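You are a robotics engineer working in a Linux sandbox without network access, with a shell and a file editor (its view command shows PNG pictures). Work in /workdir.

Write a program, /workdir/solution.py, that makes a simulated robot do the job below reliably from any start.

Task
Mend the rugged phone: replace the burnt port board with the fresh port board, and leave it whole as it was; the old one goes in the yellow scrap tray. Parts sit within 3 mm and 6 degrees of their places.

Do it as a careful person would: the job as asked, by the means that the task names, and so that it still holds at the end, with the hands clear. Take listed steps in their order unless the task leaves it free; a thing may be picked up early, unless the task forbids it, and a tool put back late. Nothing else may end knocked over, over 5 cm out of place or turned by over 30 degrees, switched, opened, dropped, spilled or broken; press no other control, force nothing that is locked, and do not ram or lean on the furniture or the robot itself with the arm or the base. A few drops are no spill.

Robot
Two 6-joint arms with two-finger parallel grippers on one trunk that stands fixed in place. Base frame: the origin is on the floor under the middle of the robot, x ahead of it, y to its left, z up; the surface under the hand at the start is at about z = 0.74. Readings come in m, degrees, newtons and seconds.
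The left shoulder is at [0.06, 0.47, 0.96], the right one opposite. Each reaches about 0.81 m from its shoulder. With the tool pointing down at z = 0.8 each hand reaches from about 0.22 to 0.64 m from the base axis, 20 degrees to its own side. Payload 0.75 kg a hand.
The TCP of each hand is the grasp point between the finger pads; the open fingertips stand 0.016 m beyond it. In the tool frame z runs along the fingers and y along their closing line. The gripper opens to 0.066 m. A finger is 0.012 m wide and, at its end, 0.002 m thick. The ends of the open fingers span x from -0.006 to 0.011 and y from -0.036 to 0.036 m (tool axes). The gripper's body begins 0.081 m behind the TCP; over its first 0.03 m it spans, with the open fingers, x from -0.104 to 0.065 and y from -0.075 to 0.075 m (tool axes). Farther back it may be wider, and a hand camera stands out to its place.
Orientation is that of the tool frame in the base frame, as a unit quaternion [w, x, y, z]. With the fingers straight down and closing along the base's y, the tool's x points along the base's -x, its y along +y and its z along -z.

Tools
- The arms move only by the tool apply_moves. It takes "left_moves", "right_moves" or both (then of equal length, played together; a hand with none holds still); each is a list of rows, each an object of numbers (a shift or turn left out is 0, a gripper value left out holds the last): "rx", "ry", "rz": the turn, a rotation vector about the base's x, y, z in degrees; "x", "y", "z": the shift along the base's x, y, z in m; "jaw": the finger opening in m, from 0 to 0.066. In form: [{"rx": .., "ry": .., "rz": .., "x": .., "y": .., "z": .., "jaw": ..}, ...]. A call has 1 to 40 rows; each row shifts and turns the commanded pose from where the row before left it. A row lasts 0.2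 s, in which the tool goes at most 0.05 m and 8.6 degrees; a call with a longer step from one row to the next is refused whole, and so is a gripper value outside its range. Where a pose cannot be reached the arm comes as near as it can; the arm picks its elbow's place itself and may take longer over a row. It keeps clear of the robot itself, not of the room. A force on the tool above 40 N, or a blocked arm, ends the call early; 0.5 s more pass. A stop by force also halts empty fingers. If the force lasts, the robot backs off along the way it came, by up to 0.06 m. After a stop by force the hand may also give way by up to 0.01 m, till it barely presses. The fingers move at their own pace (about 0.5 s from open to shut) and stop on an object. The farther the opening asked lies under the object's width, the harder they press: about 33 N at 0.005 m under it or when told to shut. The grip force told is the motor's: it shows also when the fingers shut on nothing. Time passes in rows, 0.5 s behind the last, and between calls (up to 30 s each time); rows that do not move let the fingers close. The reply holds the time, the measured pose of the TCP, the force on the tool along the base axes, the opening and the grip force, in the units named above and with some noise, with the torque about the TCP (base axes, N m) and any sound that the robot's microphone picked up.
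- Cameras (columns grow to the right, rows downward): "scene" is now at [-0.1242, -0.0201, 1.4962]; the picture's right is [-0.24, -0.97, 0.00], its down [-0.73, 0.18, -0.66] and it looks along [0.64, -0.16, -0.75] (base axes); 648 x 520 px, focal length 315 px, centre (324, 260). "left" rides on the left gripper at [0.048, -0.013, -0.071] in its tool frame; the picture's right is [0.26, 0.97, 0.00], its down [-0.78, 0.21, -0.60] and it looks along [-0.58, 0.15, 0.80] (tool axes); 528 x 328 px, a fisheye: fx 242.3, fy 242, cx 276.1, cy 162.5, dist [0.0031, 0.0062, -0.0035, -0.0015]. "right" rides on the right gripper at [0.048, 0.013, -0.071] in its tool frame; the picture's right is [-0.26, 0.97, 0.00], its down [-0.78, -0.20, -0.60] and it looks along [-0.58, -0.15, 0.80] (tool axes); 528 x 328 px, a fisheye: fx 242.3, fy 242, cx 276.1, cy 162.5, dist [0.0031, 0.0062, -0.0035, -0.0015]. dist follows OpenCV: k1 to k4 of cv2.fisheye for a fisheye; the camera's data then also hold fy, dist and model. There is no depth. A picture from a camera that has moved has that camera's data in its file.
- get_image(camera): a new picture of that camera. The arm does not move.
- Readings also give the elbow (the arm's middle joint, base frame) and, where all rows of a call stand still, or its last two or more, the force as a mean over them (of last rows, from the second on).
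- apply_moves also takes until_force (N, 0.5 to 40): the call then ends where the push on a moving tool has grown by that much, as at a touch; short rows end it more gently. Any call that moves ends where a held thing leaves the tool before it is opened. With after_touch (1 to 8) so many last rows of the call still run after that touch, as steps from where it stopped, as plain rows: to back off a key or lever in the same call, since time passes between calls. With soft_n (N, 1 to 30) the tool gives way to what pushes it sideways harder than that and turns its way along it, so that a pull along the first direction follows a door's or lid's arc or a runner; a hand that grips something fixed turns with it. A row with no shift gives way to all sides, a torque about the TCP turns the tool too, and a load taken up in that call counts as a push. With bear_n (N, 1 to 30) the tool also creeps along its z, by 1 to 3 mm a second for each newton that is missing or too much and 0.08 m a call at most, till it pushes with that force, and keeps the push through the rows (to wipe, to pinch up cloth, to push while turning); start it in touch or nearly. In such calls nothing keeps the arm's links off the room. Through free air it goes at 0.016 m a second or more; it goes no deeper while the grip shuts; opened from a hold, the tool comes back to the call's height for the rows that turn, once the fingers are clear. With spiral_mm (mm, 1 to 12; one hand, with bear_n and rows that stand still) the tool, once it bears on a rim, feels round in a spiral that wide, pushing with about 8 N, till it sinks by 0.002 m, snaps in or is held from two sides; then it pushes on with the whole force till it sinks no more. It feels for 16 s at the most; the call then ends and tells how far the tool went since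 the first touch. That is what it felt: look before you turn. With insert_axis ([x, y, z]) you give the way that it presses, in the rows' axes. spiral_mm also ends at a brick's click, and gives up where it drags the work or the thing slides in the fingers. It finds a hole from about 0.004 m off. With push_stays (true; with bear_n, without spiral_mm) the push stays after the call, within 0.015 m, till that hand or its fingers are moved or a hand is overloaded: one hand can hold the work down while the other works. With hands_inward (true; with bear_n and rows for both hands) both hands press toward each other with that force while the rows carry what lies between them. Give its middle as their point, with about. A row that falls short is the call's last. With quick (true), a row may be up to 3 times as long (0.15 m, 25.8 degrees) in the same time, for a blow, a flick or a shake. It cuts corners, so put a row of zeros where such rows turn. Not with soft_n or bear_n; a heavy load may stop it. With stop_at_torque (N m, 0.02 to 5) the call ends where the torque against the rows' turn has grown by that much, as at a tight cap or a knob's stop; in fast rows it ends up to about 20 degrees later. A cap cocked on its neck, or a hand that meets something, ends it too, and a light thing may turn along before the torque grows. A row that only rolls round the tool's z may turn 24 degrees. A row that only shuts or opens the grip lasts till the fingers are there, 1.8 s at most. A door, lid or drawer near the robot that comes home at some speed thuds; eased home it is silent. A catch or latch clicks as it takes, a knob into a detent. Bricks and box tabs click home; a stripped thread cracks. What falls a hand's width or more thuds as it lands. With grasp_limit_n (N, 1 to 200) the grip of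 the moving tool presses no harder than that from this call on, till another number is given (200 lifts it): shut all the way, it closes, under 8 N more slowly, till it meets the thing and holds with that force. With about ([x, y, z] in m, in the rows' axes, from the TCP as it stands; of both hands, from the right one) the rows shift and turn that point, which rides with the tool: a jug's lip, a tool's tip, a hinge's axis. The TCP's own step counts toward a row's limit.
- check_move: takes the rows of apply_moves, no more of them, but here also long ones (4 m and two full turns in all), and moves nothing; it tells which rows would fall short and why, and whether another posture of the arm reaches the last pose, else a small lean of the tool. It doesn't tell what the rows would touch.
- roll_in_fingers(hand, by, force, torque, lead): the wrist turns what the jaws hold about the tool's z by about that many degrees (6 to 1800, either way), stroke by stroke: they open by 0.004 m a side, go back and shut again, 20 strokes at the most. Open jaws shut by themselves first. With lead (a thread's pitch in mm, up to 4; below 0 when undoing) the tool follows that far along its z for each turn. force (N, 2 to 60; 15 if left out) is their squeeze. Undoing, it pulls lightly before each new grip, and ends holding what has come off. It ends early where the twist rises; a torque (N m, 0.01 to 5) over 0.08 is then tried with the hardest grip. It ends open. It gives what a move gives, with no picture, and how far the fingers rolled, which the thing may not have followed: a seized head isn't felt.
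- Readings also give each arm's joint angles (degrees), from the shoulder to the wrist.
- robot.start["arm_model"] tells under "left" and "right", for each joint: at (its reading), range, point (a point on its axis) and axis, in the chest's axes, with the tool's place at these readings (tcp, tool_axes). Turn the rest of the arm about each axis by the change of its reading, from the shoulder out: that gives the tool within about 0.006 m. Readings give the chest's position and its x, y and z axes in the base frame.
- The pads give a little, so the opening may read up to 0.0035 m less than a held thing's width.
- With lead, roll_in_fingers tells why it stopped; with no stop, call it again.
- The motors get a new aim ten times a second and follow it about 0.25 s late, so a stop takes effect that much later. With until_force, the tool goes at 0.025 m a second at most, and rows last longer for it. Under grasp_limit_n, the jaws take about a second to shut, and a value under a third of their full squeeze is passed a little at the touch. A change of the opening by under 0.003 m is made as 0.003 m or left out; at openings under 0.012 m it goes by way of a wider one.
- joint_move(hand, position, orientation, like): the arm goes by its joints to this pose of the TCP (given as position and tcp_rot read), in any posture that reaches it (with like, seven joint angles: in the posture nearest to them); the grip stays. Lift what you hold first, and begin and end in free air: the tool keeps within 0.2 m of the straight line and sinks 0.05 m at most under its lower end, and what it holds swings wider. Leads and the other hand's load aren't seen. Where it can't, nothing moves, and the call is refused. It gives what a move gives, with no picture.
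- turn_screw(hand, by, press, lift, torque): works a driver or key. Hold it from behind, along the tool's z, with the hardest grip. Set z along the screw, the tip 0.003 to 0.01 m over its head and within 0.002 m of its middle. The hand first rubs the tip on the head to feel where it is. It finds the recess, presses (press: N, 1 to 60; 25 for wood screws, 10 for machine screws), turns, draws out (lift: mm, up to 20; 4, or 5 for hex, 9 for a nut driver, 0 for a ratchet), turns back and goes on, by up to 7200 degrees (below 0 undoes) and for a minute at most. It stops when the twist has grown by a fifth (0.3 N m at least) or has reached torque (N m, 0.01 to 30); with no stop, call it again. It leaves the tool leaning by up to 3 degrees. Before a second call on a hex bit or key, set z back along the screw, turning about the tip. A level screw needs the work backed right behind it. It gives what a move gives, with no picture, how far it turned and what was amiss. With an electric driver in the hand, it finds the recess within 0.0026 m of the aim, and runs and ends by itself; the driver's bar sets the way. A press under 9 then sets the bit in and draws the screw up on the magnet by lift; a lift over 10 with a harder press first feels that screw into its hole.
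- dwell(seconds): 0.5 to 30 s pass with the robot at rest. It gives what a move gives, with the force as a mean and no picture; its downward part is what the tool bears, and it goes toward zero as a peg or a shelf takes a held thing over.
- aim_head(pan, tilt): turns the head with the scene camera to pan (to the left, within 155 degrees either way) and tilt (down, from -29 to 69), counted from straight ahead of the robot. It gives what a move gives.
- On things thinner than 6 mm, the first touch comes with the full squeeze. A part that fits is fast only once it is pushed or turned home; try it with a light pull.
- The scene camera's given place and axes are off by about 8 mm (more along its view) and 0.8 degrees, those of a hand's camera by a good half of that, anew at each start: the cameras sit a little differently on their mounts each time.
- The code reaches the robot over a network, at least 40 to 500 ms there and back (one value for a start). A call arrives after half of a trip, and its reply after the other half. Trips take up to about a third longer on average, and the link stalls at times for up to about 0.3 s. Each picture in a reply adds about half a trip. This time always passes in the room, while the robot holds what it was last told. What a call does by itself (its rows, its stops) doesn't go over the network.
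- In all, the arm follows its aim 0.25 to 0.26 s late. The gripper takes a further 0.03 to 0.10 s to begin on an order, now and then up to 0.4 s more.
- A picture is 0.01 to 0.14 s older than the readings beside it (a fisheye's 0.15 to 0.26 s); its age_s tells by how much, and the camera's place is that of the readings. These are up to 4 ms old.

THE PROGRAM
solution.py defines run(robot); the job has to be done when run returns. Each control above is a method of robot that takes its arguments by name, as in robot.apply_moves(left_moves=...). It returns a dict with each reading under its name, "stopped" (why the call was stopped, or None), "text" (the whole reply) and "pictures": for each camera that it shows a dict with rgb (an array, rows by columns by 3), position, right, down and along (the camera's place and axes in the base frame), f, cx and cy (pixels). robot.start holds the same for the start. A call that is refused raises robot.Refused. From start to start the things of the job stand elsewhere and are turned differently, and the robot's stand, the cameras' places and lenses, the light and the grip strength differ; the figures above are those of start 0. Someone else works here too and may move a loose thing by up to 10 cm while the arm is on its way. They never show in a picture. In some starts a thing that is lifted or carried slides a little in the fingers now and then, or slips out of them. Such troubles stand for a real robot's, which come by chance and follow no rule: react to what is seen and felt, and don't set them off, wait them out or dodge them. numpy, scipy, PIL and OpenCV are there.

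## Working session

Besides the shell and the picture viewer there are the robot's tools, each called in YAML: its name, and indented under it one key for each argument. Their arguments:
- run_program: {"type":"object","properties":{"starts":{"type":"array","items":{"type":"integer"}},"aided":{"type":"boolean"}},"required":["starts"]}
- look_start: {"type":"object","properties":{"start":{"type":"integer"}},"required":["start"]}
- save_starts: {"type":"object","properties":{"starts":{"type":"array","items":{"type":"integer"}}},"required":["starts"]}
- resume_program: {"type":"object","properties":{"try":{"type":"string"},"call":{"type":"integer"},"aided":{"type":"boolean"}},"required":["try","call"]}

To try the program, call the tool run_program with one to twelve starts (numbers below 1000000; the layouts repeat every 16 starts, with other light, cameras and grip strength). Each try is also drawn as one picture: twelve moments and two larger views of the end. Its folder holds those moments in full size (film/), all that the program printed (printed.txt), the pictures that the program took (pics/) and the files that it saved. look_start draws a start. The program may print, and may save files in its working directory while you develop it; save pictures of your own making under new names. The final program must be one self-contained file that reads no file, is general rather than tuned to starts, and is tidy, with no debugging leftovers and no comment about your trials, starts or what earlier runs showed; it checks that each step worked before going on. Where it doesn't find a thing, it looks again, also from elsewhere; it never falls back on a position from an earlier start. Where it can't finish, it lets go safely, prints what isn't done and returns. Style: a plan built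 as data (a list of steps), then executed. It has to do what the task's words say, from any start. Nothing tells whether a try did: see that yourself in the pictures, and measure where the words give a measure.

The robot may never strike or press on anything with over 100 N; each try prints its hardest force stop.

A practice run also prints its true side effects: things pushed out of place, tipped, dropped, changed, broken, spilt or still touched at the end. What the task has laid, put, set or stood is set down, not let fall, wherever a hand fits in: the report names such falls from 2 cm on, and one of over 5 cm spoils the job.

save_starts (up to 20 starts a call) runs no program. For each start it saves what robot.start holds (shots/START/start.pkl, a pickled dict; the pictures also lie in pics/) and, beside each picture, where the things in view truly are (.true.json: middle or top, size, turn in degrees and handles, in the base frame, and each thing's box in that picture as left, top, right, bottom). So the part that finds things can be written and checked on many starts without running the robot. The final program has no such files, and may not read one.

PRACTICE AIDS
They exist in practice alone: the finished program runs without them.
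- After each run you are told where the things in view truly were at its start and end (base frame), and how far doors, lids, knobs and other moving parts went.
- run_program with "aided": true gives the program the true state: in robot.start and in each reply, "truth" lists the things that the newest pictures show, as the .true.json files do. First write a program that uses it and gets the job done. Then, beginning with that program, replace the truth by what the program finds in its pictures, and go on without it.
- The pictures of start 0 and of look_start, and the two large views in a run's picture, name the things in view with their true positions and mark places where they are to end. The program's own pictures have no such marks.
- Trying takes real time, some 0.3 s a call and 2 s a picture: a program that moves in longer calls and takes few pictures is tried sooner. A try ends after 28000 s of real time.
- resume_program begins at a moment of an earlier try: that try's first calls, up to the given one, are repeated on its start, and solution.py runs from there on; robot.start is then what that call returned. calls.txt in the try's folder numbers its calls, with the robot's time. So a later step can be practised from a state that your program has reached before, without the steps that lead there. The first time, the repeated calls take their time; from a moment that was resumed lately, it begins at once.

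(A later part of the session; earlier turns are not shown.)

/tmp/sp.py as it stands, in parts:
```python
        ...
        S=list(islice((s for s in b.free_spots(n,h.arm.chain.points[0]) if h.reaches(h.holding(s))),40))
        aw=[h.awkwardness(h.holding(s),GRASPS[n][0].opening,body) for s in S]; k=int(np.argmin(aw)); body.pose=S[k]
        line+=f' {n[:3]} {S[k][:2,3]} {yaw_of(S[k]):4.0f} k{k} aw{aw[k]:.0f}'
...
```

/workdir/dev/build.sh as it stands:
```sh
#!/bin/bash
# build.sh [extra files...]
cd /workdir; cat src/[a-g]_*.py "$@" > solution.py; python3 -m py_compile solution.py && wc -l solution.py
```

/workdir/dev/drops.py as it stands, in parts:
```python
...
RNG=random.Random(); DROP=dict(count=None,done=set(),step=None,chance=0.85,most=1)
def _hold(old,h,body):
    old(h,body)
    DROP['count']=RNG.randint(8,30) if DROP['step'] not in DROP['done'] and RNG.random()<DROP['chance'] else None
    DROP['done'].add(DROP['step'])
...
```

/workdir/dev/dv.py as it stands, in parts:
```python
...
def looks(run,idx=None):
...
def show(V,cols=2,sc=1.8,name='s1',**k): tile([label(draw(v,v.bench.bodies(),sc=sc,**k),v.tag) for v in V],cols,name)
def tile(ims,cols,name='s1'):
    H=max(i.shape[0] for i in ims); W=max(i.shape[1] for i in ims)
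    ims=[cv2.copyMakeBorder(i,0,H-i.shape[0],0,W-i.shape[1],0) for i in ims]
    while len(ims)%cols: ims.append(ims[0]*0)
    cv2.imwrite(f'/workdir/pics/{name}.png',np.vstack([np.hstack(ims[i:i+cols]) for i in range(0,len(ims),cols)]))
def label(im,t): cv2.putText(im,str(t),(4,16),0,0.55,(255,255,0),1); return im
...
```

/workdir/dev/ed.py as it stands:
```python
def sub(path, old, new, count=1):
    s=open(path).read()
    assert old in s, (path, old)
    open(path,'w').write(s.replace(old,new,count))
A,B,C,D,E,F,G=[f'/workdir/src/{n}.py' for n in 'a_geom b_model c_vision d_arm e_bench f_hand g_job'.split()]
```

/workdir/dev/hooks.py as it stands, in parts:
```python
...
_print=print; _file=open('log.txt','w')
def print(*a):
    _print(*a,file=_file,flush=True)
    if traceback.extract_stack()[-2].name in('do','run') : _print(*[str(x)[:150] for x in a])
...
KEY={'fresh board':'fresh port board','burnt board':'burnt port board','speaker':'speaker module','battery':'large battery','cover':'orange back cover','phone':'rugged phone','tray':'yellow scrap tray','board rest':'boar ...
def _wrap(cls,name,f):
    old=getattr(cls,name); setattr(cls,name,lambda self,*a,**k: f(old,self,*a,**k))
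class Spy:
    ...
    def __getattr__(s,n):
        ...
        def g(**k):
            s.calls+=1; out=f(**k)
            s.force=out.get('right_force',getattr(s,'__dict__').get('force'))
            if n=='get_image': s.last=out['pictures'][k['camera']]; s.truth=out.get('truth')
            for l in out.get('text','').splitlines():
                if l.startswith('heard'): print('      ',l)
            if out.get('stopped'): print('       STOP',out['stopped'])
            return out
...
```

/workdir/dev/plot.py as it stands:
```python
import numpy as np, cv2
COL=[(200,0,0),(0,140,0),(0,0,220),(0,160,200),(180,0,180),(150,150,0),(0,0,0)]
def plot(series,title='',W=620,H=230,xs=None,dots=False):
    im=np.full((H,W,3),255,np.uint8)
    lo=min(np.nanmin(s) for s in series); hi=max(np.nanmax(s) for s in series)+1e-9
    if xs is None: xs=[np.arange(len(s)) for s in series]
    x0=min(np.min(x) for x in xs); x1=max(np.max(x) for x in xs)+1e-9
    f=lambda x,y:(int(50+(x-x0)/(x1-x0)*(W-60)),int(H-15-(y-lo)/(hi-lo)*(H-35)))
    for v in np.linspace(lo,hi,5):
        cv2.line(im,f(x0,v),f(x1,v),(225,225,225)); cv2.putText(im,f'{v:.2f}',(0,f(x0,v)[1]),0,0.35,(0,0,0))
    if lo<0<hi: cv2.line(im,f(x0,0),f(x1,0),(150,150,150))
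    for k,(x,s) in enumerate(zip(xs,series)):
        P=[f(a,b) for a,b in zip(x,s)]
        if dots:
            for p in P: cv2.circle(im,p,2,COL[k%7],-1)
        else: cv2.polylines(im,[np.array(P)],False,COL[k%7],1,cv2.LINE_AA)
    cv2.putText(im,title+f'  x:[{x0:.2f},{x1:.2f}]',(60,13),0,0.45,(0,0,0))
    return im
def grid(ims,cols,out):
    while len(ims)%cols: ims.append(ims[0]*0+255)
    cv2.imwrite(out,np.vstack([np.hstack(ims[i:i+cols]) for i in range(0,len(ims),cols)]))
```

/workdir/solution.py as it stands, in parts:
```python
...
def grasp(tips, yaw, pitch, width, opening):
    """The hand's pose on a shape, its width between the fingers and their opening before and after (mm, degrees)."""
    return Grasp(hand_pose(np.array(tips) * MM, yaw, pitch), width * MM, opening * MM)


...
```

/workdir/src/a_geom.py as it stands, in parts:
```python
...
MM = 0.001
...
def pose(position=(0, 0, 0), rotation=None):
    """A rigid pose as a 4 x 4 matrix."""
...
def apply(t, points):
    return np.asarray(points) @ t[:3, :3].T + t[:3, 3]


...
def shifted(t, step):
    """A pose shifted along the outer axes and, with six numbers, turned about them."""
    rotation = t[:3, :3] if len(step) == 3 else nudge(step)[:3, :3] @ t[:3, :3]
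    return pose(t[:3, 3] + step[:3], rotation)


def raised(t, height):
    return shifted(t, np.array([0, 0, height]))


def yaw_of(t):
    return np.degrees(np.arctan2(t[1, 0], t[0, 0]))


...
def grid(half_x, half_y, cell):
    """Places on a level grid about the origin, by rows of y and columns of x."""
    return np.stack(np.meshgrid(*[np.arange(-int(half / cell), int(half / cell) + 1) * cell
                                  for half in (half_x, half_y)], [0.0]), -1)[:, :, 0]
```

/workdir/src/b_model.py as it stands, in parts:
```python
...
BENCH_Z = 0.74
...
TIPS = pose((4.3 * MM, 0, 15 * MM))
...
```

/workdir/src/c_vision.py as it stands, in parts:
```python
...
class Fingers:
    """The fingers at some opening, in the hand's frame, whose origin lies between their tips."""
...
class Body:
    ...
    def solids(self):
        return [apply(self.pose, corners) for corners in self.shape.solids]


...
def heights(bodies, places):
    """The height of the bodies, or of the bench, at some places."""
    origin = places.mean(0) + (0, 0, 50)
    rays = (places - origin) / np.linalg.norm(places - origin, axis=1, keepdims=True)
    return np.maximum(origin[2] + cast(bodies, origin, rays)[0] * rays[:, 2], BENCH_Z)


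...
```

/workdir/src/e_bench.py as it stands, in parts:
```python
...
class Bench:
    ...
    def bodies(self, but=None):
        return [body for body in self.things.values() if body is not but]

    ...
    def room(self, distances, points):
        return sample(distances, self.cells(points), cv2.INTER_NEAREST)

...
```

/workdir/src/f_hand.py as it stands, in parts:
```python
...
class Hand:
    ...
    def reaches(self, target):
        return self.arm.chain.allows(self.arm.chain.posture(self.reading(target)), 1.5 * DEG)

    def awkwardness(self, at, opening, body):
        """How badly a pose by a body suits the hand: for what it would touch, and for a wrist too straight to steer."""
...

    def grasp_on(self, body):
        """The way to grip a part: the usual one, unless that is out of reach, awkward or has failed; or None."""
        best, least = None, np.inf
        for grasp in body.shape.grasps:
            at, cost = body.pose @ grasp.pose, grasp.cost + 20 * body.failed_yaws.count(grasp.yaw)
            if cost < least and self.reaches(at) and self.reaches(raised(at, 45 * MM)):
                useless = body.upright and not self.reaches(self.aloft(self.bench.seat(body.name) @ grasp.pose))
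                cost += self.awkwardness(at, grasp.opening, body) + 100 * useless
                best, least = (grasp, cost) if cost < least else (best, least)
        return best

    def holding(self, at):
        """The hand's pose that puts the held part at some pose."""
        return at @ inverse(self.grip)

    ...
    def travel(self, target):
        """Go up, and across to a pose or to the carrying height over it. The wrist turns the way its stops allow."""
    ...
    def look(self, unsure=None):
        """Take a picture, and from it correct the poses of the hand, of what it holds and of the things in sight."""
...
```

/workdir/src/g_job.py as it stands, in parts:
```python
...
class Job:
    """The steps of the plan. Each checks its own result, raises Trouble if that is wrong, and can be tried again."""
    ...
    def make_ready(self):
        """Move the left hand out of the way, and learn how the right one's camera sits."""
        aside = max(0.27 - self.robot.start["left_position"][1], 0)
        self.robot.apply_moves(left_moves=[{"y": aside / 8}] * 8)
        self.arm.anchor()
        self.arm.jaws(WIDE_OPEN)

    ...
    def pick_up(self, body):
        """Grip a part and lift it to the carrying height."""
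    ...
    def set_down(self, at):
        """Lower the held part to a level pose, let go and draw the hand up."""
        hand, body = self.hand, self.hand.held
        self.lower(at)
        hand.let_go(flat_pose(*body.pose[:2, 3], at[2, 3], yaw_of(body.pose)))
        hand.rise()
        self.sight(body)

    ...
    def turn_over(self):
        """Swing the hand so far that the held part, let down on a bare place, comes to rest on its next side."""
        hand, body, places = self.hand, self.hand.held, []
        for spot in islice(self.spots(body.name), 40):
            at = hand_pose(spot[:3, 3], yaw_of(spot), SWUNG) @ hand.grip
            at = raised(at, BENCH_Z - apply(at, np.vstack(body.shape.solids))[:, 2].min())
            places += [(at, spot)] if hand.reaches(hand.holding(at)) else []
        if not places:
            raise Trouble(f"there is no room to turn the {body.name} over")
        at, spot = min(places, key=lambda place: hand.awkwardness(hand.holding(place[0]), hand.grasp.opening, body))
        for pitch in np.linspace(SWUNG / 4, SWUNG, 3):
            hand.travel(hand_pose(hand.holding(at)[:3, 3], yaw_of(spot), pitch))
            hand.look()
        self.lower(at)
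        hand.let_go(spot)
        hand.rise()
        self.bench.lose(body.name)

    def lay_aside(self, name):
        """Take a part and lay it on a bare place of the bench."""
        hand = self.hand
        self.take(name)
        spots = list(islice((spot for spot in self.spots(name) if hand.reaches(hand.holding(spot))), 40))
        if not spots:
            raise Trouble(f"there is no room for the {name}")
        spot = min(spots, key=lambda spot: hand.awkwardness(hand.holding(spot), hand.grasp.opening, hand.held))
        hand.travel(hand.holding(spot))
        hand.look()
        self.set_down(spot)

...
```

```bash
cd /workdir && python3 /tmp/sp.py 2 | sed 's/np.float64//g' | cut -c1-170
```

```text
0  cov [ 0.502 -0.282]  -90 k0 aw0 bat [ 0.377 -0.292]  -90 k0 aw0 spe [ 0.417 -0.107]    0 k0 aw0 0/12 0/5 0/6
1  cov [ 0.507 -0.289]  -90 k0 aw0 bat [ 0.397 -0.294]    0 k0 aw0 spe [ 0.422 -0.104]   30 k0 aw0 0/9 0/11 0/6
2  cov [ 0.502 -0.288]  -90 k0 aw0 bat [ 0.392 -0.273]    0 k0 aw0 spe [ 0.422 -0.088]    0 k0 aw0 0/21 0/21 0/7
3  cov [ 0.433 -0.153]  -90 k0 aw0 bat [ 0.598 -0.323]  -75 k0 aw0 spe [ 0.498 -0.303]   45 k0 aw0 0/0 0/36 0/24
4  cov [ 0.386 -0.108]  -90 k0 aw0 bat [ 0.551 -0.278]  -75 k0 aw0 spe [ 0.431 -0.033]   45 k0 aw0 0/0 0/41 0/17
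4  cov [ 0.497 -0.291]  -90 k0 aw0 bat [ 0.372 -0.111]  -90 k0 aw0 spe [ 0.417 -0.016]   60 k0 aw0 0/29 0/3 0/17
5  cov [ 0.503 -0.284]  -90 k0 aw0 bat [ 0.393 -0.309]    0 k0 aw0 spe [ 0.418 -0.069]    0 k0 aw0 0/17 0/9 0/23
5  cov [ 0.498 -0.306]  -90 k0 aw0 bat [ 0.373 -0.131]  -75 k0 aw0 spe [ 0.418 -0.031]   30 k0 aw0 0/31 0/0 0/23
6  cov [ 0.503 -0.279]  -90 k0 aw0 bat [ 0.378 -0.104]  -90 k0 aw0 spe [ 0.418 -0.054]   15 k0 aw0 0/13 0/2 0/12
6  cov [ 0.494 -0.284]  -90 k0 aw0 bat [ 0.374 -0.109]  -90 k0 aw0 spe [ 0.414 -0.059]    0 k0 aw0 0/12 0/3 0/13
7  cov [ 0.5   -0.277]  -90 k0 aw0 bat [ 0.38  -0.102]  -90 k0 aw0 spe [ 0.41  -0.052]  -90 k0 aw0 0/24 0/2 0/16
7  cov [ 0.494 -0.288]  -90 k0 aw0 bat [ 0.374 -0.113]  -90 k0 aw0 spe [ 0.404 -0.063]  -90 k0 aw0 0/25 0/3 0/16
8  cov [ 0.492 -0.288]  -90 k0 aw0 bat [ 0.617 -0.273]  -90 k0 aw0 spe [ 0.407 -0.133]    0 k0 aw0 0/18 0/41 0/4
8  cov [ 0.503 -0.273]  -90 k0 aw0 bat [ 0.378 -0.283]  -90 k0 aw0 spe [ 0.418 -0.118]    0 k0 aw0 0/18 0/9 0/4
9  cov [ 0.594 -0.28 ]  -15 k0 aw0 bat [ 0.414 -0.015]  -75 k0 aw0 spe [ 0.404 -0.145] -105 k0 aw0 0/23 0/11 0/7
9  cov [ 0.582 -0.289]  -30 k0 aw0 bat [ 0.417 -0.004]  -75 k2 aw0 spe [ 0.412 -0.129]   15 k0 aw0 0/25 0/10 0/5
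10  cov [ 0.509 -0.286]  -90 k0 aw0 bat [ 0.379 -0.291]  -60 k0 aw0 spe [ 0.424 -0.071]    0 k0 aw0 0/11 0/7 0/20
10  cov [ 0.514 -0.292]  -90 k0 aw0 bat [ 0.384 -0.297]  -60 k0 aw0 spe [ 0.429 -0.077]    0 k0 aw0 0/14 0/6 0/21
11  cov [ 0.37 -0.02] -105 k0 aw0 bat [ 0.585 -0.26 ]  -30 k0 aw0 spe [ 0.415 -0.105]    0 k0 aw0 0/0 0/25 0/0
12  cov [ 0.477 -0.289]  -90 k0 aw0 bat [ 0.372 -0.109]  -90 k0 aw0 spe [ 0.412 -0.049]   45 k0 aw0 0/12 0/3 0/15
13  cov [ 0.597 -0.271]    0 k0 aw0 bat [ 0.367 -0.171]  -90 k0 aw0 spe [ 0.402 -0.116]   15 k0 aw0 0/40 0/3 0/17
14  cov [ 0.504 -0.293]  -90 k0 aw0 bat [ 0.424 -0.013]  -60 k0 aw0 spe [ 0.419 -0.118]   15 k0 aw0 0/17 0/5 0/5
15  cov [ 0.572 -0.302] -105 k0 aw0 bat [ 0.377 -0.112]  -90 k0 aw0 spe [ 0.487 -0.277]  -15 k0 aw0 0/13 0/0 0/9
15  cov [ 0.602 -0.263]    0 k0 aw0 bat [ 0.367 -0.118]  -90 k0 aw0 spe [ 0.417 -0.013]   45 k0 aw0 0/33 0/2 0/17
2.0 {'cover': (0.0), 'battery': (0.0), 'speaker': (0.0)} False
```

```bash
cd /workdir && echo "SPARE_W = 0" > /tmp/w0.py && sed -i 's/def _hold(old,h,body):/def _hold(old,h,body,g):/; s/    old(h,body)$/    old(h,body,g)/' dev/drops.py && dev/build.sh dev/hooks.py /tmp/w0.py
```

```text
1743 solution.py
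```

run_program:
  starts: [127,133,134]

```text
start 127: the program ran to its end; ended at 452 s after 300 calls; force stops 0; side effects: none; picture: runs/066_start127/film.png
truly, at the start (base frame, m): fresh port board middle [0.343, -0.038, 0.756], turned -164.0 degrees; orange back cover middle [0.5, -0.116, 0.768], turned -180.0 degrees; yellow scrap tray top [0.35, -0.205, 0.744], turned -180.0 degrees; yellow scrap tray middle [0.35, -0.205, 0.752], turned -180.0 degrees; board rest middle [0.343, -0.038, 0.746], turned -164.0 degrees; rugged phone middle [0.5, -0.135, 0.759], turned -180.0 degrees; leaflet middle [0.521, -0.443, 0.873], turned 168.0 degrees
truly, at the end (base frame, m): fresh port board middle [0.5, -0.073, 0.761], turned -180.0 degrees; orange back cover middle [0.5, -0.116, 0.768], turned -180.0 degrees; burnt port board middle [0.35, -0.205, 0.748], turned 180.0 degrees; yellow scrap tray top [0.35, -0.205, 0.744], turned -180.0 degrees; board rest middle [0.343, -0.038, 0.746], turned -164.0 degrees; yellow scrap tray middle [0.35, -0.205, 0.752], turned -180.0 degrees; rugged phone middle [0.5, -0.135, 0.759], turned -180.0 degrees; leaflet middle [0.521, -0.443, 0.873], turned 168.0 degrees
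The phone is mended, and the burnt board lies in the tray.

start 133: the program ran to its end; ended at 418 s after 287 calls; force stops 0; side effects: none; picture: runs/066_start133/film.png
truly, at the start (base frame, m): fresh port board middle [0.331, -0.048, 0.756], turned -148.0 degrees; orange back cover middle [0.5, -0.116, 0.768], turned 180.0 degrees; yellow scrap tray top [0.35, -0.205, 0.744], turned -180.0 degrees; leaflet middle [0.522, -0.489, 0.873], turned -179.0 degrees; board rest middle [0.331, -0.048, 0.746], turned -148.0 degrees; yellow scrap tray middle [0.35, -0.205, 0.752], turned -180.0 degrees; rugged phone middle [0.5, -0.135, 0.759], turned 180.0 degrees
truly, at the end (base frame, m): fresh port board middle [0.5, -0.073, 0.761], turned -179.0 degrees; orange back cover middle [0.5, -0.116, 0.768], turned -180.0 degrees; burnt port board middle [0.351, -0.204, 0.748], turned 179.0 degrees; yellow scrap tray top [0.35, -0.205, 0.744], turned -180.0 degrees; board rest middle [0.331, -0.048, 0.746], turned -148.0 degrees; yellow scrap tray middle [0.35, -0.205, 0.752], turned -180.0 degrees; rugged phone middle [0.5, -0.135, 0.759], turned -180.0 degrees; leaflet middle [0.522, -0.489, 0.873], turned -179.0 degrees
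The phone is mended, and the burnt board lies in the tray.

start 134: the program ran to its end; ended at 509 s after 367 calls; force stops 0; side effects: none; picture: runs/066_start134/film.png
truly, at the start (base frame, m): fresh port board middle [0.357, -0.029, 0.756], turned -152.0 degrees; orange back cover middle [0.5, -0.116, 0.768], turned -180.0 degrees; yellow scrap tray top [0.35, -0.205, 0.744], turned -180.0 degrees; board rest middle [0.357, -0.029, 0.746], turned -152.0 degrees; rugged phone middle [0.5, -0.135, 0.759], turned -180.0 degrees; yellow scrap tray middle [0.35, -0.205, 0.752], turned -180.0 degrees; leaflet middle [0.492, -0.446, 0.873], turned -180.0 degrees
truly, at the end (base frame, m): fresh port board middle [0.5, -0.072, 0.761], turned -180.0 degrees; orange back cover middle [0.5, -0.116, 0.768], turned -180.0 degrees; burnt port board middle [0.35, -0.206, 0.748], turned 179.0 degrees; yellow scrap tray top [0.35, -0.205, 0.744], turned -180.0 degrees; yellow scrap tray middle [0.35, -0.205, 0.752], turned -180.0 degrees; board rest middle [0.357, -0.029, 0.746], turned -152.0 degrees; rugged phone middle [0.5, -0.135, 0.759], turned -180.0 degrees; leaflet middle [0.492, -0.446, 0.873], turned -180.0 degrees
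put the speaker back: the speaker isn't where it was
put the speaker back: the speaker slipped out of the fingers
The phone is mended, and the burnt board lies in the tray.
```

```bash
cd /workdir && cat > dev/mover.py <<'E'


# ---- dev: carry each part far off once it is laid aside, without the program's knowledge
import random
RNG=random.Random(); MOVED=set()
def _aside(old,j,name):
    old(j,name)
    if name in MOVED or RNG.random()>0.8: return
    MOVED.add(name); h,b=j.hand,j.bench; body=b.things[name]; was=body.pose; sh=j.arm.chain.points[0]
    half=body.shape.size; foot=grid(1,1,1/4).reshape(-1,3)*(half+(6*MM,6*MM,0)); opts=[]
    for _ in range(1500):
        r,a=RNG.uniform(0.05,0.15),RNG.uniform(0,6.28); p=shifted(was,np.array([r*np.cos(a),r*np.sin(a),0])); P=apply(p,foot)
        far=np.linalg.norm((p[:3,3]-sh)[:2])
        if (b.room(b.clearance,P)==0).any() or heights(b.bodies(body),P).max()>BENCH_Z+1e-4: continue
        opts.append((abs(far-RNG.uniform(0.62,0.68)),p))
    for _,p in sorted(opts,key=lambda o:o[0])[:60]:
        gs=[g for g in body.shape.grasps if all(h.reaches(raised(q@g.pose,z)) for q in (p,was) for z in (0,0.05)) and h.awkwardness(p@g.pose,g.opening,body)+h.awkwardness(was@g.pose,g.opening,body)<5]
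        if gs: break
    else: return
    _print('MOVE',name,was[:2,3].round(3),round(yaw_of(was)),'->',p[:2,3].round(3),'%.3f'%np.linalg.norm((p[:3,3]-sh)[:2]),gs[0].yaw,gs[0].cost); print('MOVE',name)
    h.grasp_on=lambda body: gs[0]
    try:
        j.pick_up(body); del h.grasp_on
        h.travel(h.holding(p)); h.look(); j.set_down(p)
    except Trouble as t:
        _print('move failed',t); h.__dict__.pop('grasp_on',None); raise
    body.pose=was; print('MOVED')
_wrap(Job,'lay_aside',_aside)
def _pick(old,j,body):
    g=j.hand.grasp_on(body); print('      GRASP',body.shape.name,g and (g.yaw,g.cost),body.pose[:3,3].round(3)); old(j,body)
_wrap(Job,'pick_up',_pick)
E
dev/build.sh dev/hooks.py dev/mover.py /tmp/w0.py; awk '{print $1,$2,$4}' runs/065_start134/calls.txt | sed -n 255,367p | sed 's/apply_moves/m/; s/get_image/IMG/' | tr '\n' '|'; ls runs/065_start134/pics/*right.png | tail -32 | xargs -n1 basename | tr '\n' ' '
```

```text
1774 solution.py
255 342.6 IMG|256 344.9 m|257 348.0 m|258 348.1 IMG|259 350.3 m|260 350.4 IMG|261 352.0 m|262 353.4 m|263 354.4 m|264 355.8 m|265 357.2 m|266 358.2 m|267 359.2 m|268 359.3 IMG|269 360.9 m|270 361.0 IMG|271 363.0 m|272 363.1 IMG|273 365.1 m|274 366.5 m|275 367.3 joint_move|276 369.1 m|277 370.9 m|278 371.0 IMG|279 373.3 m|280 373.4 IMG|281 375.4 m|282 376.4 m|283 376.5 IMG|284 378.5 m|285 379.5 m|286 379.6 IMG|287 381.2 m|288 382.6 m|289 384.0 m|290 385.0 m|291 385.1 IMG|292 387.0 m|293 387.8 joint_move|294 389.7 m|295 394.0 m|296 394.2 IMG|297 396.6 m|298 396.6 IMG|299 398.6 m|300 398.7 IMG|301 400.2 m|302 402.2 m|303 402.3 IMG|304 404.4 m|305 405.4 m|306 405.6 IMG|307 407.6 m|308 407.7 IMG|309 409.3 m|310 410.7 m|311 411.7 m|312 411.8 IMG|313 413.6 m|314 413.7 IMG|315 415.4 m|316 416.8 m|317 418.0 m|318 419.4 m|319 420.8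 m|320 421.8 m|321 421.9 IMG|322 424.1 m|323 424.2 IMG|324 426.5 m|325 429.5 m|326 429.6 IMG|327 432.2 m|328 432.3 IMG|329 434.3 m|330 435.7 m|331 437.1 m|332 438.1 m|333 439.1 m|334 439.4 IMG|335 441.0 m|336 442.4 m|337 443.4 m|338 443.5 IMG|339 445.4 m|340 445.5 IMG|341 447.1 m|342 447.9 joint_move|343 449.7 m|344 451.5 m|345 451.6 IMG|346 454.0 m|347 454.1 IMG|348 455.6 m|349 455.7 IMG|350 457.4 m|351 459.2 m|352 460.5 m|353 462.3 m|354 462.4 IMG|355 464.9 m|356 465.0 IMG|357 467.7 m|358 469.9 m|359 470.0 IMG|360 472.6 m|361 472.7 IMG|362 476.6 m|363 478.2 m|364 479.0 joint_move|365 480.7 m|366 482.1 m|367 484.7 m|296_right.png 298_right.png 306_right.png 309_right.png 311_right.png 317_right.png 319_right.png 322_right.png 325_right.png 331_right.png 336_right.png 338_right.png 340_right.png 344_right.png 347_right.png 349_right.png 353_right.png 355_right.png 362_right.png 365_right.png 368_right.png 370_right.png 376_right.png 380_right.png 382_right.png 388_right.png 390_right.png 392_right.png 397_right.png 399_right.png 402_right.png 405_right.png 
```

run_program:
  starts: [15,5,8,3]
  aided: true

```text
start 15: the program ran to its end; ended at 481 s after 328 calls; force stops 0; side effects: none; picture: runs/067_start15/film.png
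truly, at the start (base frame, m): fresh port board middle [0.343, -0.038, 0.756], turned -165.0 degrees; orange back cover middle [0.5, -0.116, 0.768], turned 180.0 degrees; yellow scrap tray top [0.35, -0.205, 0.744], turned -180.0 degrees; leaflet middle [0.52, -0.443, 0.873], turned 168.0 degrees; board rest middle [0.343, -0.038, 0.746], turned -165.0 degrees; yellow scrap tray middle [0.35, -0.205, 0.752], turned -180.0 degrees; rugged phone middle [0.5, -0.135, 0.759], turned 180.0 degrees
truly, at the end (base frame, m): fresh port board middle [0.5, -0.073, 0.761], turned 180.0 degrees; orange back cover middle [0.5, -0.115, 0.768], turned -180.0 degrees; burnt port board middle [0.351, -0.205, 0.748], turned 179.0 degrees; yellow scrap tray top [0.35, -0.205, 0.744], turned -180.0 degrees; board rest middle [0.343, -0.038, 0.746], turned -165.0 degrees; yellow scrap tray middle [0.35, -0.205, 0.752], turned -180.0 degrees; rugged phone middle [0.5, -0.135, 0.759], turned -180.0 degrees; leaflet middle [0.52, -0.443, 0.873], turned 168.0 degrees
take the cover off: the cover slipped out of the fingers
put the battery back: the battery isn't where it was
The phone is mended, and the burnt board lies in the tray.

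start 5: the program ran to its end; ended at 431 s after 292 calls; force stops 0; side effects: none; picture: runs/067_start5/film.png
truly, at the start (base frame, m): fresh port board middle [0.331, -0.048, 0.756], turned -148.0 degrees; orange back cover middle [0.5, -0.116, 0.768], turned 180.0 degrees; yellow scrap tray top [0.35, -0.205, 0.744], turned -180.0 degrees; leaflet middle [0.522, -0.489, 0.873], turned -179.0 degrees; yellow scrap tray middle [0.35, -0.205, 0.752], turned -180.0 degrees; rugged phone middle [0.5, -0.135, 0.759], turned 180.0 degrees; board rest middle [0.331, -0.048, 0.746], turned -148.0 degrees
truly, at the end (base frame, m): fresh port board middle [0.5, -0.073, 0.761], turned -180.0 degrees; orange back cover middle [0.5, -0.116, 0.768], turned -180.0 degrees; burnt port board middle [0.35, -0.205, 0.748], turned 179.0 degrees; yellow scrap tray top [0.35, -0.205, 0.744], turned -180.0 degrees; board rest middle [0.331, -0.048, 0.746], turned -148.0 degrees; yellow scrap tray middle [0.35, -0.205, 0.752], turned -180.0 degrees; rugged phone middle [0.5, -0.135, 0.759], turned -180.0 degrees; leaflet middle [0.522, -0.489, 0.873], turned -179.0 degrees
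The phone is mended, and the burnt board lies in the tray.

start 8: the program ran to its end; ended at 390 s after 299 calls; force stops 0; side effects: none; picture: runs/067_start8/film.png
truly, at the start (base frame, m): fresh port board middle [0.374, -0.074, 0.756], turned -177.0 degrees; orange back cover middle [0.5, -0.116, 0.768], turned 180.0 degrees; yellow scrap tray top [0.35, -0.205, 0.744], turned -180.0 degrees; leaflet middle [0.497, -0.483, 0.873], turned 176.0 degrees; yellow scrap tray middle [0.35, -0.205, 0.752], turned -180.0 degrees; board rest middle [0.374, -0.074, 0.746], turned -177.0 degrees; rugged phone middle [0.5, -0.135, 0.759], turned 180.0 degrees
truly, at the end (base frame, m): fresh port board middle [0.5, -0.073, 0.761], turned 179.0 degrees; orange back cover middle [0.5, -0.115, 0.768], turned -180.0 degrees; burnt port board middle [0.349, -0.207, 0.748], turned 179.0 degrees; yellow scrap tray top [0.349, -0.207, 0.744], turned 179.0 degrees; board rest middle [0.374, -0.074, 0.746], turned -177.0 degrees; yellow scrap tray middle [0.349, -0.207, 0.752], turned 179.0 degrees; rugged phone middle [0.5, -0.135, 0.759], turned -180.0 degrees; leaflet middle [0.497, -0.483, 0.873], turned 176.0 degrees
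The phone is mended, and the burnt board lies in the tray.

start 3: the program ran to its end; ended at 431 s after 294 calls; force stops 0; side effects: none; picture: runs/067_start3/film.png
truly, at the start (base frame, m): fresh port board middle [0.418, -0.067, 0.756], turned 163.0 degrees; orange back cover middle [0.55, -0.166, 0.768], turned 180.0 degrees; yellow scrap tray top [0.4, -0.255, 0.744], turned -180.0 degrees; board rest middle [0.418, -0.067, 0.746], turned 163.0 degrees; yellow scrap tray middle [0.4, -0.255, 0.752], turned -180.0 degrees; rugged phone middle [0.55, -0.185, 0.759], turned 180.0 degrees; leaflet middle [0.571, -0.526, 0.873], turned -172.0 degrees
truly, at the end (base frame, m): fresh port board middle [0.55, -0.123, 0.761], turned -180.0 degrees; orange back cover middle [0.55, -0.166, 0.768], turned -180.0 degrees; burnt port board middle [0.395, -0.255, 0.748], turned -180.0 degrees; yellow scrap tray top [0.4, -0.255, 0.744], turned 180.0 degrees; yellow scrap tray middle [0.4, -0.255, 0.752], turned 180.0 degrees; board rest middle [0.418, -0.067, 0.746], turned 163.0 degrees; rugged phone middle [0.55, -0.185, 0.759], turned -180.0 degrees; leaflet middle [0.571, -0.526, 0.873], turned -172.0 degrees
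The phone is mended, and the burnt board lies in the tray.
```

```bash
cd /workdir && cat >> dev/mover.py <<'E'
PLAN=[s._replace(action=Job.lay_aside) if s.action.__name__=='lay_aside' else s for s in PLAN]
E
dev/build.sh dev/hooks.py dev/mover.py /tmp/w0.py; cat > /tmp/v.py <<'E'
exec(open('/workdir/dev/dv.py').read())
D=pickle.load(open('/workdir/runs/067_start8/looks.pkl','rb')); last=None
for i,L in enumerate(D['looks']):
    t=[(t['centre'],t['yaw']) for t in L['truth'] or [] if t['name']==KEY['tray'] and 'centre' in t]
    if t and t!=last: print(i,L['tag'],L['held'],t,shifted(L['read']@TIPS,L['correction'])[:3,3]); last=t
print({n:(at[:2,3].round(3).tolist(),round(yaw_of(at))) for n,(at,d) in D['looks'][50]['things'].items()})
ims=[label(np.ascontiguousarray(cv2.imread(f'/workdir/runs/065_start134/pics/{k}_right.png')[::-1,::-1]),k) for k in (296,298,306,309,317,325,331,347,353,368,382,390)]
tile(ims,3)
E
python3 /tmp/v.py
```

```text
1775 solution.py
0 survey None [([0.35, -0.205, 0.752], -180.0)] [ 0.331 -0.085  0.946]
33 set_down None [([0.349, -0.207, 0.752], 179.0)] [ 0.412 -0.116  0.797]
{'holder': ([0.498, -0.115], 0), 'phone': ([0.499, -0.116], 0), 'cover': ([0.597, -0.238], -30), 'battery': ([0.463, -0.264], -75), 'speaker': ([0.412, -0.116], 0), 'burnt board': ([0.347, -0.187], -1), 'tray': ([0.346, -0.188], -1), 'board rest': ([0.373, -0.054], 3), 'fresh board': ([0.372, -0.054], 3)}
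```

View /workdir/pics/s1.png

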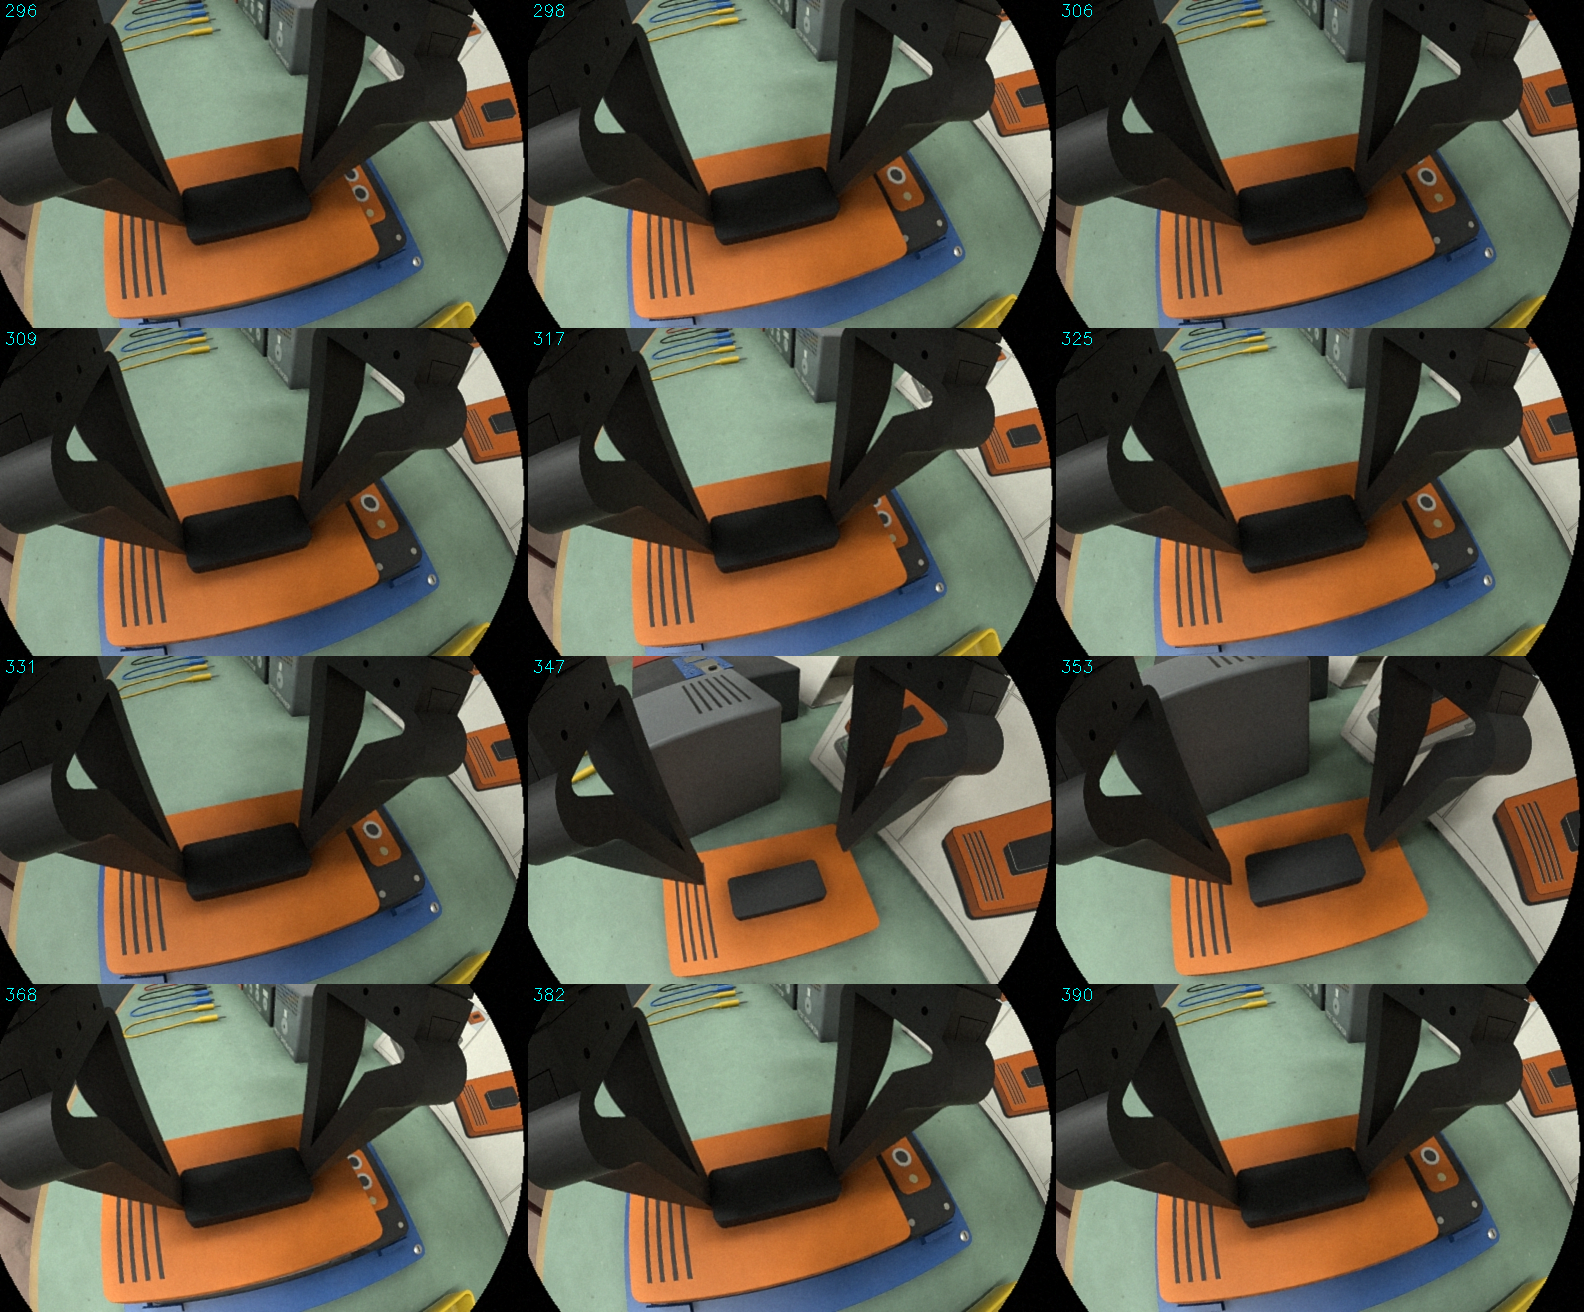

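```bash
cd /workdir && sed -n '/== press the cover/,$p' runs/066_start134/log.txt | grep -v refit | cut -c1-200 | sed -n 10,40p; cat > /tmp/v.py <<'E'
exec(open('/workdir/dev/dv.py').read())
from scipy.spatial import cKDTree
def gapmm(hand,width,body):
    f=np.vstack([np.linspace(s[:4],s[4:],8).reshape(-1,3) for s in Fingers(width).solids]); P=apply(hand,f)
    T=cKDTree(np.vstack(body.solids())); d,_=T.query(P); k=d.argmin(); return round(d[k]/MM,1),(f[k]/MM).round()
for v in looks('067_start8',range(29,35)):
    print(v.tag,v.L['held'],v.L['width'],v.hand[:3,3],gapmm(v.hand,v.L['width'],v.bench.things['tray']),gapmm(v.hand,0.028,v.bench.things['tray']),v.bench.things['tray'].pose[:2,3])
show(looks('067_start8',range(30,34)),sc=1.3)
E
python3 /tmp/v.py
```

```text
  464 #338 L108 pick_up tips [ 106.3 -127.4   18.1] dc [ 0.  0. -0. -0.  0.  0.] cove:0.98/277
         held [ 1.6 -7.8 13.9] at [ 106.7 -119.4    4.2    0.1   -0.1  -14.7] w 0.0508 
  470 #341 L109 put_in tips [ 3.  14.8 48.2] dc [ 2.5 -0.1 -0.7 -0.2  0.2 -0.1] cove:0.93/269 hold:0.99/106 phon:0.91/258 tray:0.25/12
         held [ 1.6 -7.8 13.9] at [ 1.4 22.6 34.3 -0.1  0.2  0.1] w 0.0508 
  472 #343 L110 put_in tips [ 2.6 13.1 26.5] dc [ 0.  -0.2  0.3 -0.  -0.1 -0.1] cove:0.91/277 hold:0.99/135 phon:0.82/255 tray:0.00/12
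         held [ 1.6 -7.8 13.9] at [ 1.  20.9 12.6 -0.1  0.  -0.5] w 0.0508 
         settle H-1.0,-1.9,0.4,0.5 H-1.7,-0.6,-1.2,0.4 H2.9,-0.4,-1.4,-0.2 H0.1,-1.0,2.2,-0.2 H-0.1,-0.3,-1.2,0.0 -> [-0.4 -0.2 -0.9  0.   0.2 -0.1] wind 0.9
  480 #349 L111 put_in tips [ 2.1 11.2 27.8] dc [-0.2  0.1  0.   0.   0.   0. ] cove:0.92/277 hold:1.00/135 phon:0.69/227
         held [ 1.6 -7.8 13.9] at [ 0.5 19.  13.9 -0.  -0.2  0. ] w 0.0508 
         RELEASE cover [ 0.51 -0.    6.93 -0.01 -0.17  0.01]
  487 #354 L112 examine tips [-1.9  9.2 44.8] dc [ 0.2  0.1  0.   0.1 -0.1  0. ] hold:1.00/201 phon:0.94/157 tray:0.36/14
  489 #356 L113 examine tips [-43.2 -11.4  46.9] dc [-0.7  0.2 -0.  -0.1 -0.   0. ] hold:0.88/314 phon:0.96/264 tray:1.00/100
  494 #359 L114 close_up tips [ 1.5 17.4 42.4] dc [ 0.5 -0.3 -0.2  0.1 -0.   0.1] hold:0.98/180 phon:0.95/281 cove:0.99/268 tray:0.00/13
  497 #361 L115 close_up tips [ 1.  20.5 36.4] dc [-0.  -0.2 -0.1 -0.1  0.  -0. ] hold:0.99/168 phon:0.92/285 cove:0.98/256 tray:0.07/15
       heard: snap
== draw the hand away (t=504, call 364)
The phone is mended, and the burnt board lies in the tray.
067_start8 L29 pick_up speaker 0.0188 [ 0.481 -0.053  0.776] (np.float64(98.9), array([ 23., -35., -62.])) (np.float64(96.5), array([ 23., -40., -62.])) [ 0.346 -0.185]
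067_start8 L30 lay_aside speaker 0.0188 [ 0.414 -0.114  0.79 ] (np.float64(31.8), array([  5., -11.,   0.])) (np.float64(29.7), array([  5., -16.,   0.])) [ 0.346 -0.186]
067_start8 L31 lower speaker 0.0188 [ 0.412 -0.116  0.752] (np.float64(7.9), array([  9., -19., -19.])) (np.float64(4.7), array([  8., -23., -17.])) [ 0.347 -0.186]
067_start8 L32 lower speaker 0.0188 [ 0.412 -0.116  0.744] (np.float64(4.2), array([ 10., -22., -25.])) (np.float64(0.5), array([  9., -26., -24.])) [ 0.348 -0.185]
067_start8 L33 set_down None 0.028 [ 0.412 -0.116  0.797] (np.float64(34.3), array([  5., -16.,   0.])) (np.float64(34.3), array([  5., -16.,   0.])) [ 0.347 -0.185]
067_start8 L34 pick_up None 0.0188 [ 0.512 -0.055  0.799] (np.float64(125.3), array([ 23., -35., -62.])) (np.float64(123.2), array([ 23., -40., -62.])) [ 0.347 -0.185]
```

View /workdir/pics/s1.png

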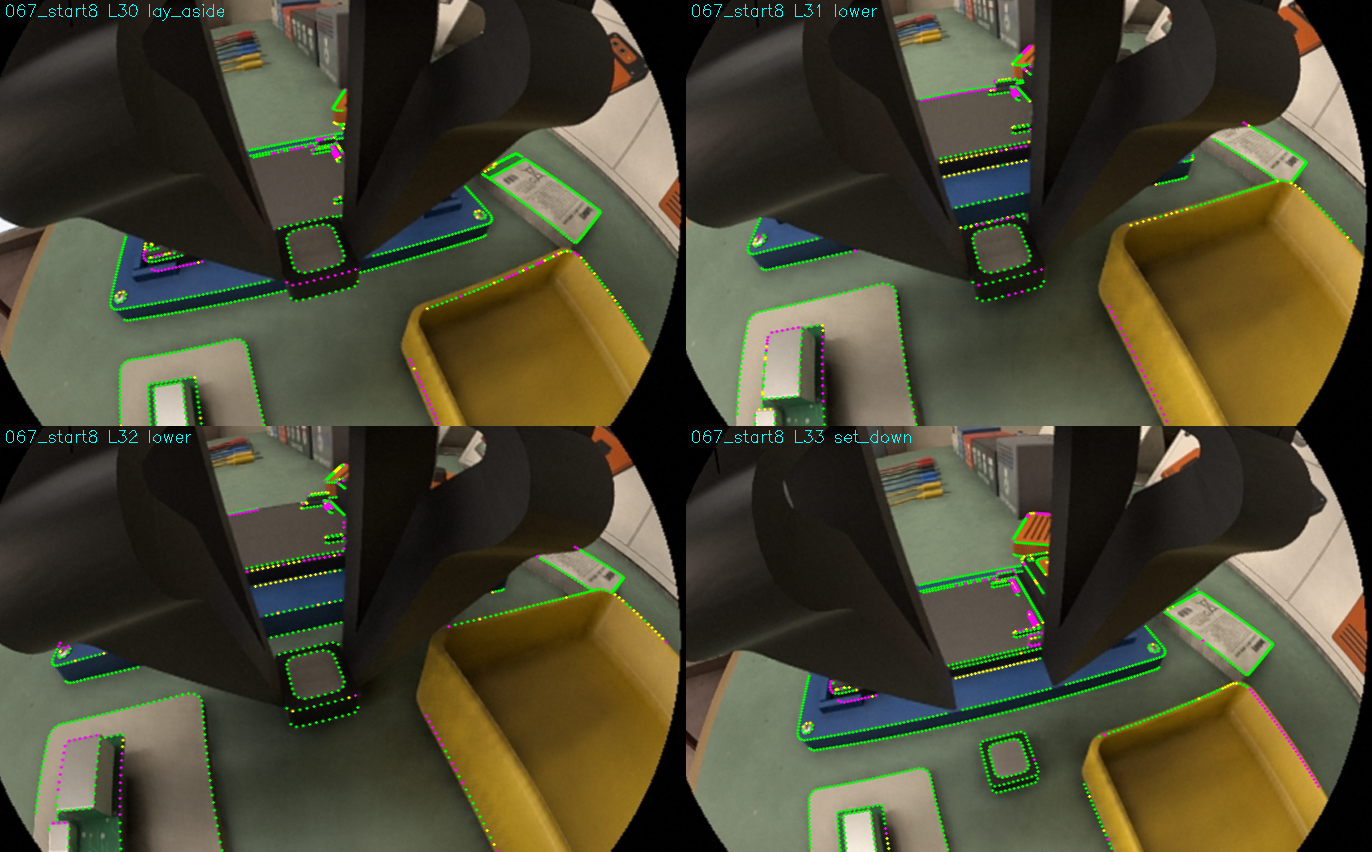

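```bash
cd /workdir && cat > /tmp/e2.py <<'EOF'
exec(open('/workdir/dev/ed.py').read())
sub(F,'''    def grasp_on(self, body):''','''    def crampedness(self, at):
        """How awkward it is to set the held part down at some pose, with room to spare for the opening fingers."""
        return self.awkwardness(self.holding(at), self.grasp.opening + 12 * MM, self.held)

    def grasp_on(self, body):''')
sub(G,"hand.awkwardness(hand.holding(place[0]), hand.grasp.opening, body))","hand.crampedness(place[0]))")
sub(G,"min(spots, key=lambda spot: hand.awkwardness(hand.holding(spot), hand.grasp.opening, hand.held))","min(spots, key=hand.crampedness)")
EOF
python3 /tmp/e2.py; sed -i 's/GRASPS\[n\]\[0\].opening,body/GRASPS[n][0].opening+12*MM,body/' /tmp/sp.py; python3 /tmp/sp.py 2 | sed 's/np.float64//g' | cut -c1-170 | grep -v "k0 aw0.*k0 aw0.*k0 aw0"; dev/build.sh dev/hooks.py dev/mover.py /tmp/w0.py
```

```text
5  cov [ 0.498 -0.306]  -90 k0 aw0 bat [ 0.378 -0.116]  -45 k2 aw0 spe [ 0.423 -0.026]   45 k0 aw0 0/31 0/0 0/18
6  cov [ 0.503 -0.279]  -90 k0 aw0 bat [ 0.378 -0.099]  -75 k4 aw0 spe [ 0.418 -0.264]    0 k0 aw0 0/7 0/2 0/17
6  cov [ 0.494 -0.284]  -90 k0 aw0 bat [ 0.374 -0.104]  -90 k1 aw0 spe [ 0.414 -0.054]   15 k0 aw0 0/12 0/2 0/14
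7  cov [ 0.5   -0.277]  -90 k0 aw0 bat [ 0.375 -0.097]  -75 k13 aw0 spe [ 0.415 -0.012]   60 k0 aw0 0/24 0/2 0/17
7  cov [ 0.494 -0.288]  -90 k0 aw0 bat [ 0.369 -0.108]  -75 k6 aw0 spe [ 0.409 -0.018]   45 k0 aw0 0/25 0/2 0/17
9  cov [ 0.594 -0.28 ]  -15 k0 aw0 bat [ 0.414 -0.02 ]  -75 k20 aw0 spe [ 0.404 -0.145] -105 k0 aw0 0/23 0/9 0/7
9  cov [ 0.582 -0.289]  -30 k0 aw0 bat [ 0.422 -0.004]  -60 k31 aw0 spe [ 0.412 -0.129]   15 k0 aw0 0/25 0/3 0/4
13  cov [ 0.597 -0.271]    0 k0 aw0 bat [ 0.332 -0.166]  -90 k1 aw0 spe [ 0.402 -0.116]    0 k0 aw0 0/40 0/0 0/21
2.0 {'cover': (0.0), 'battery': (0.0), 'speaker': (0.0)} False
1779 solution.py
```

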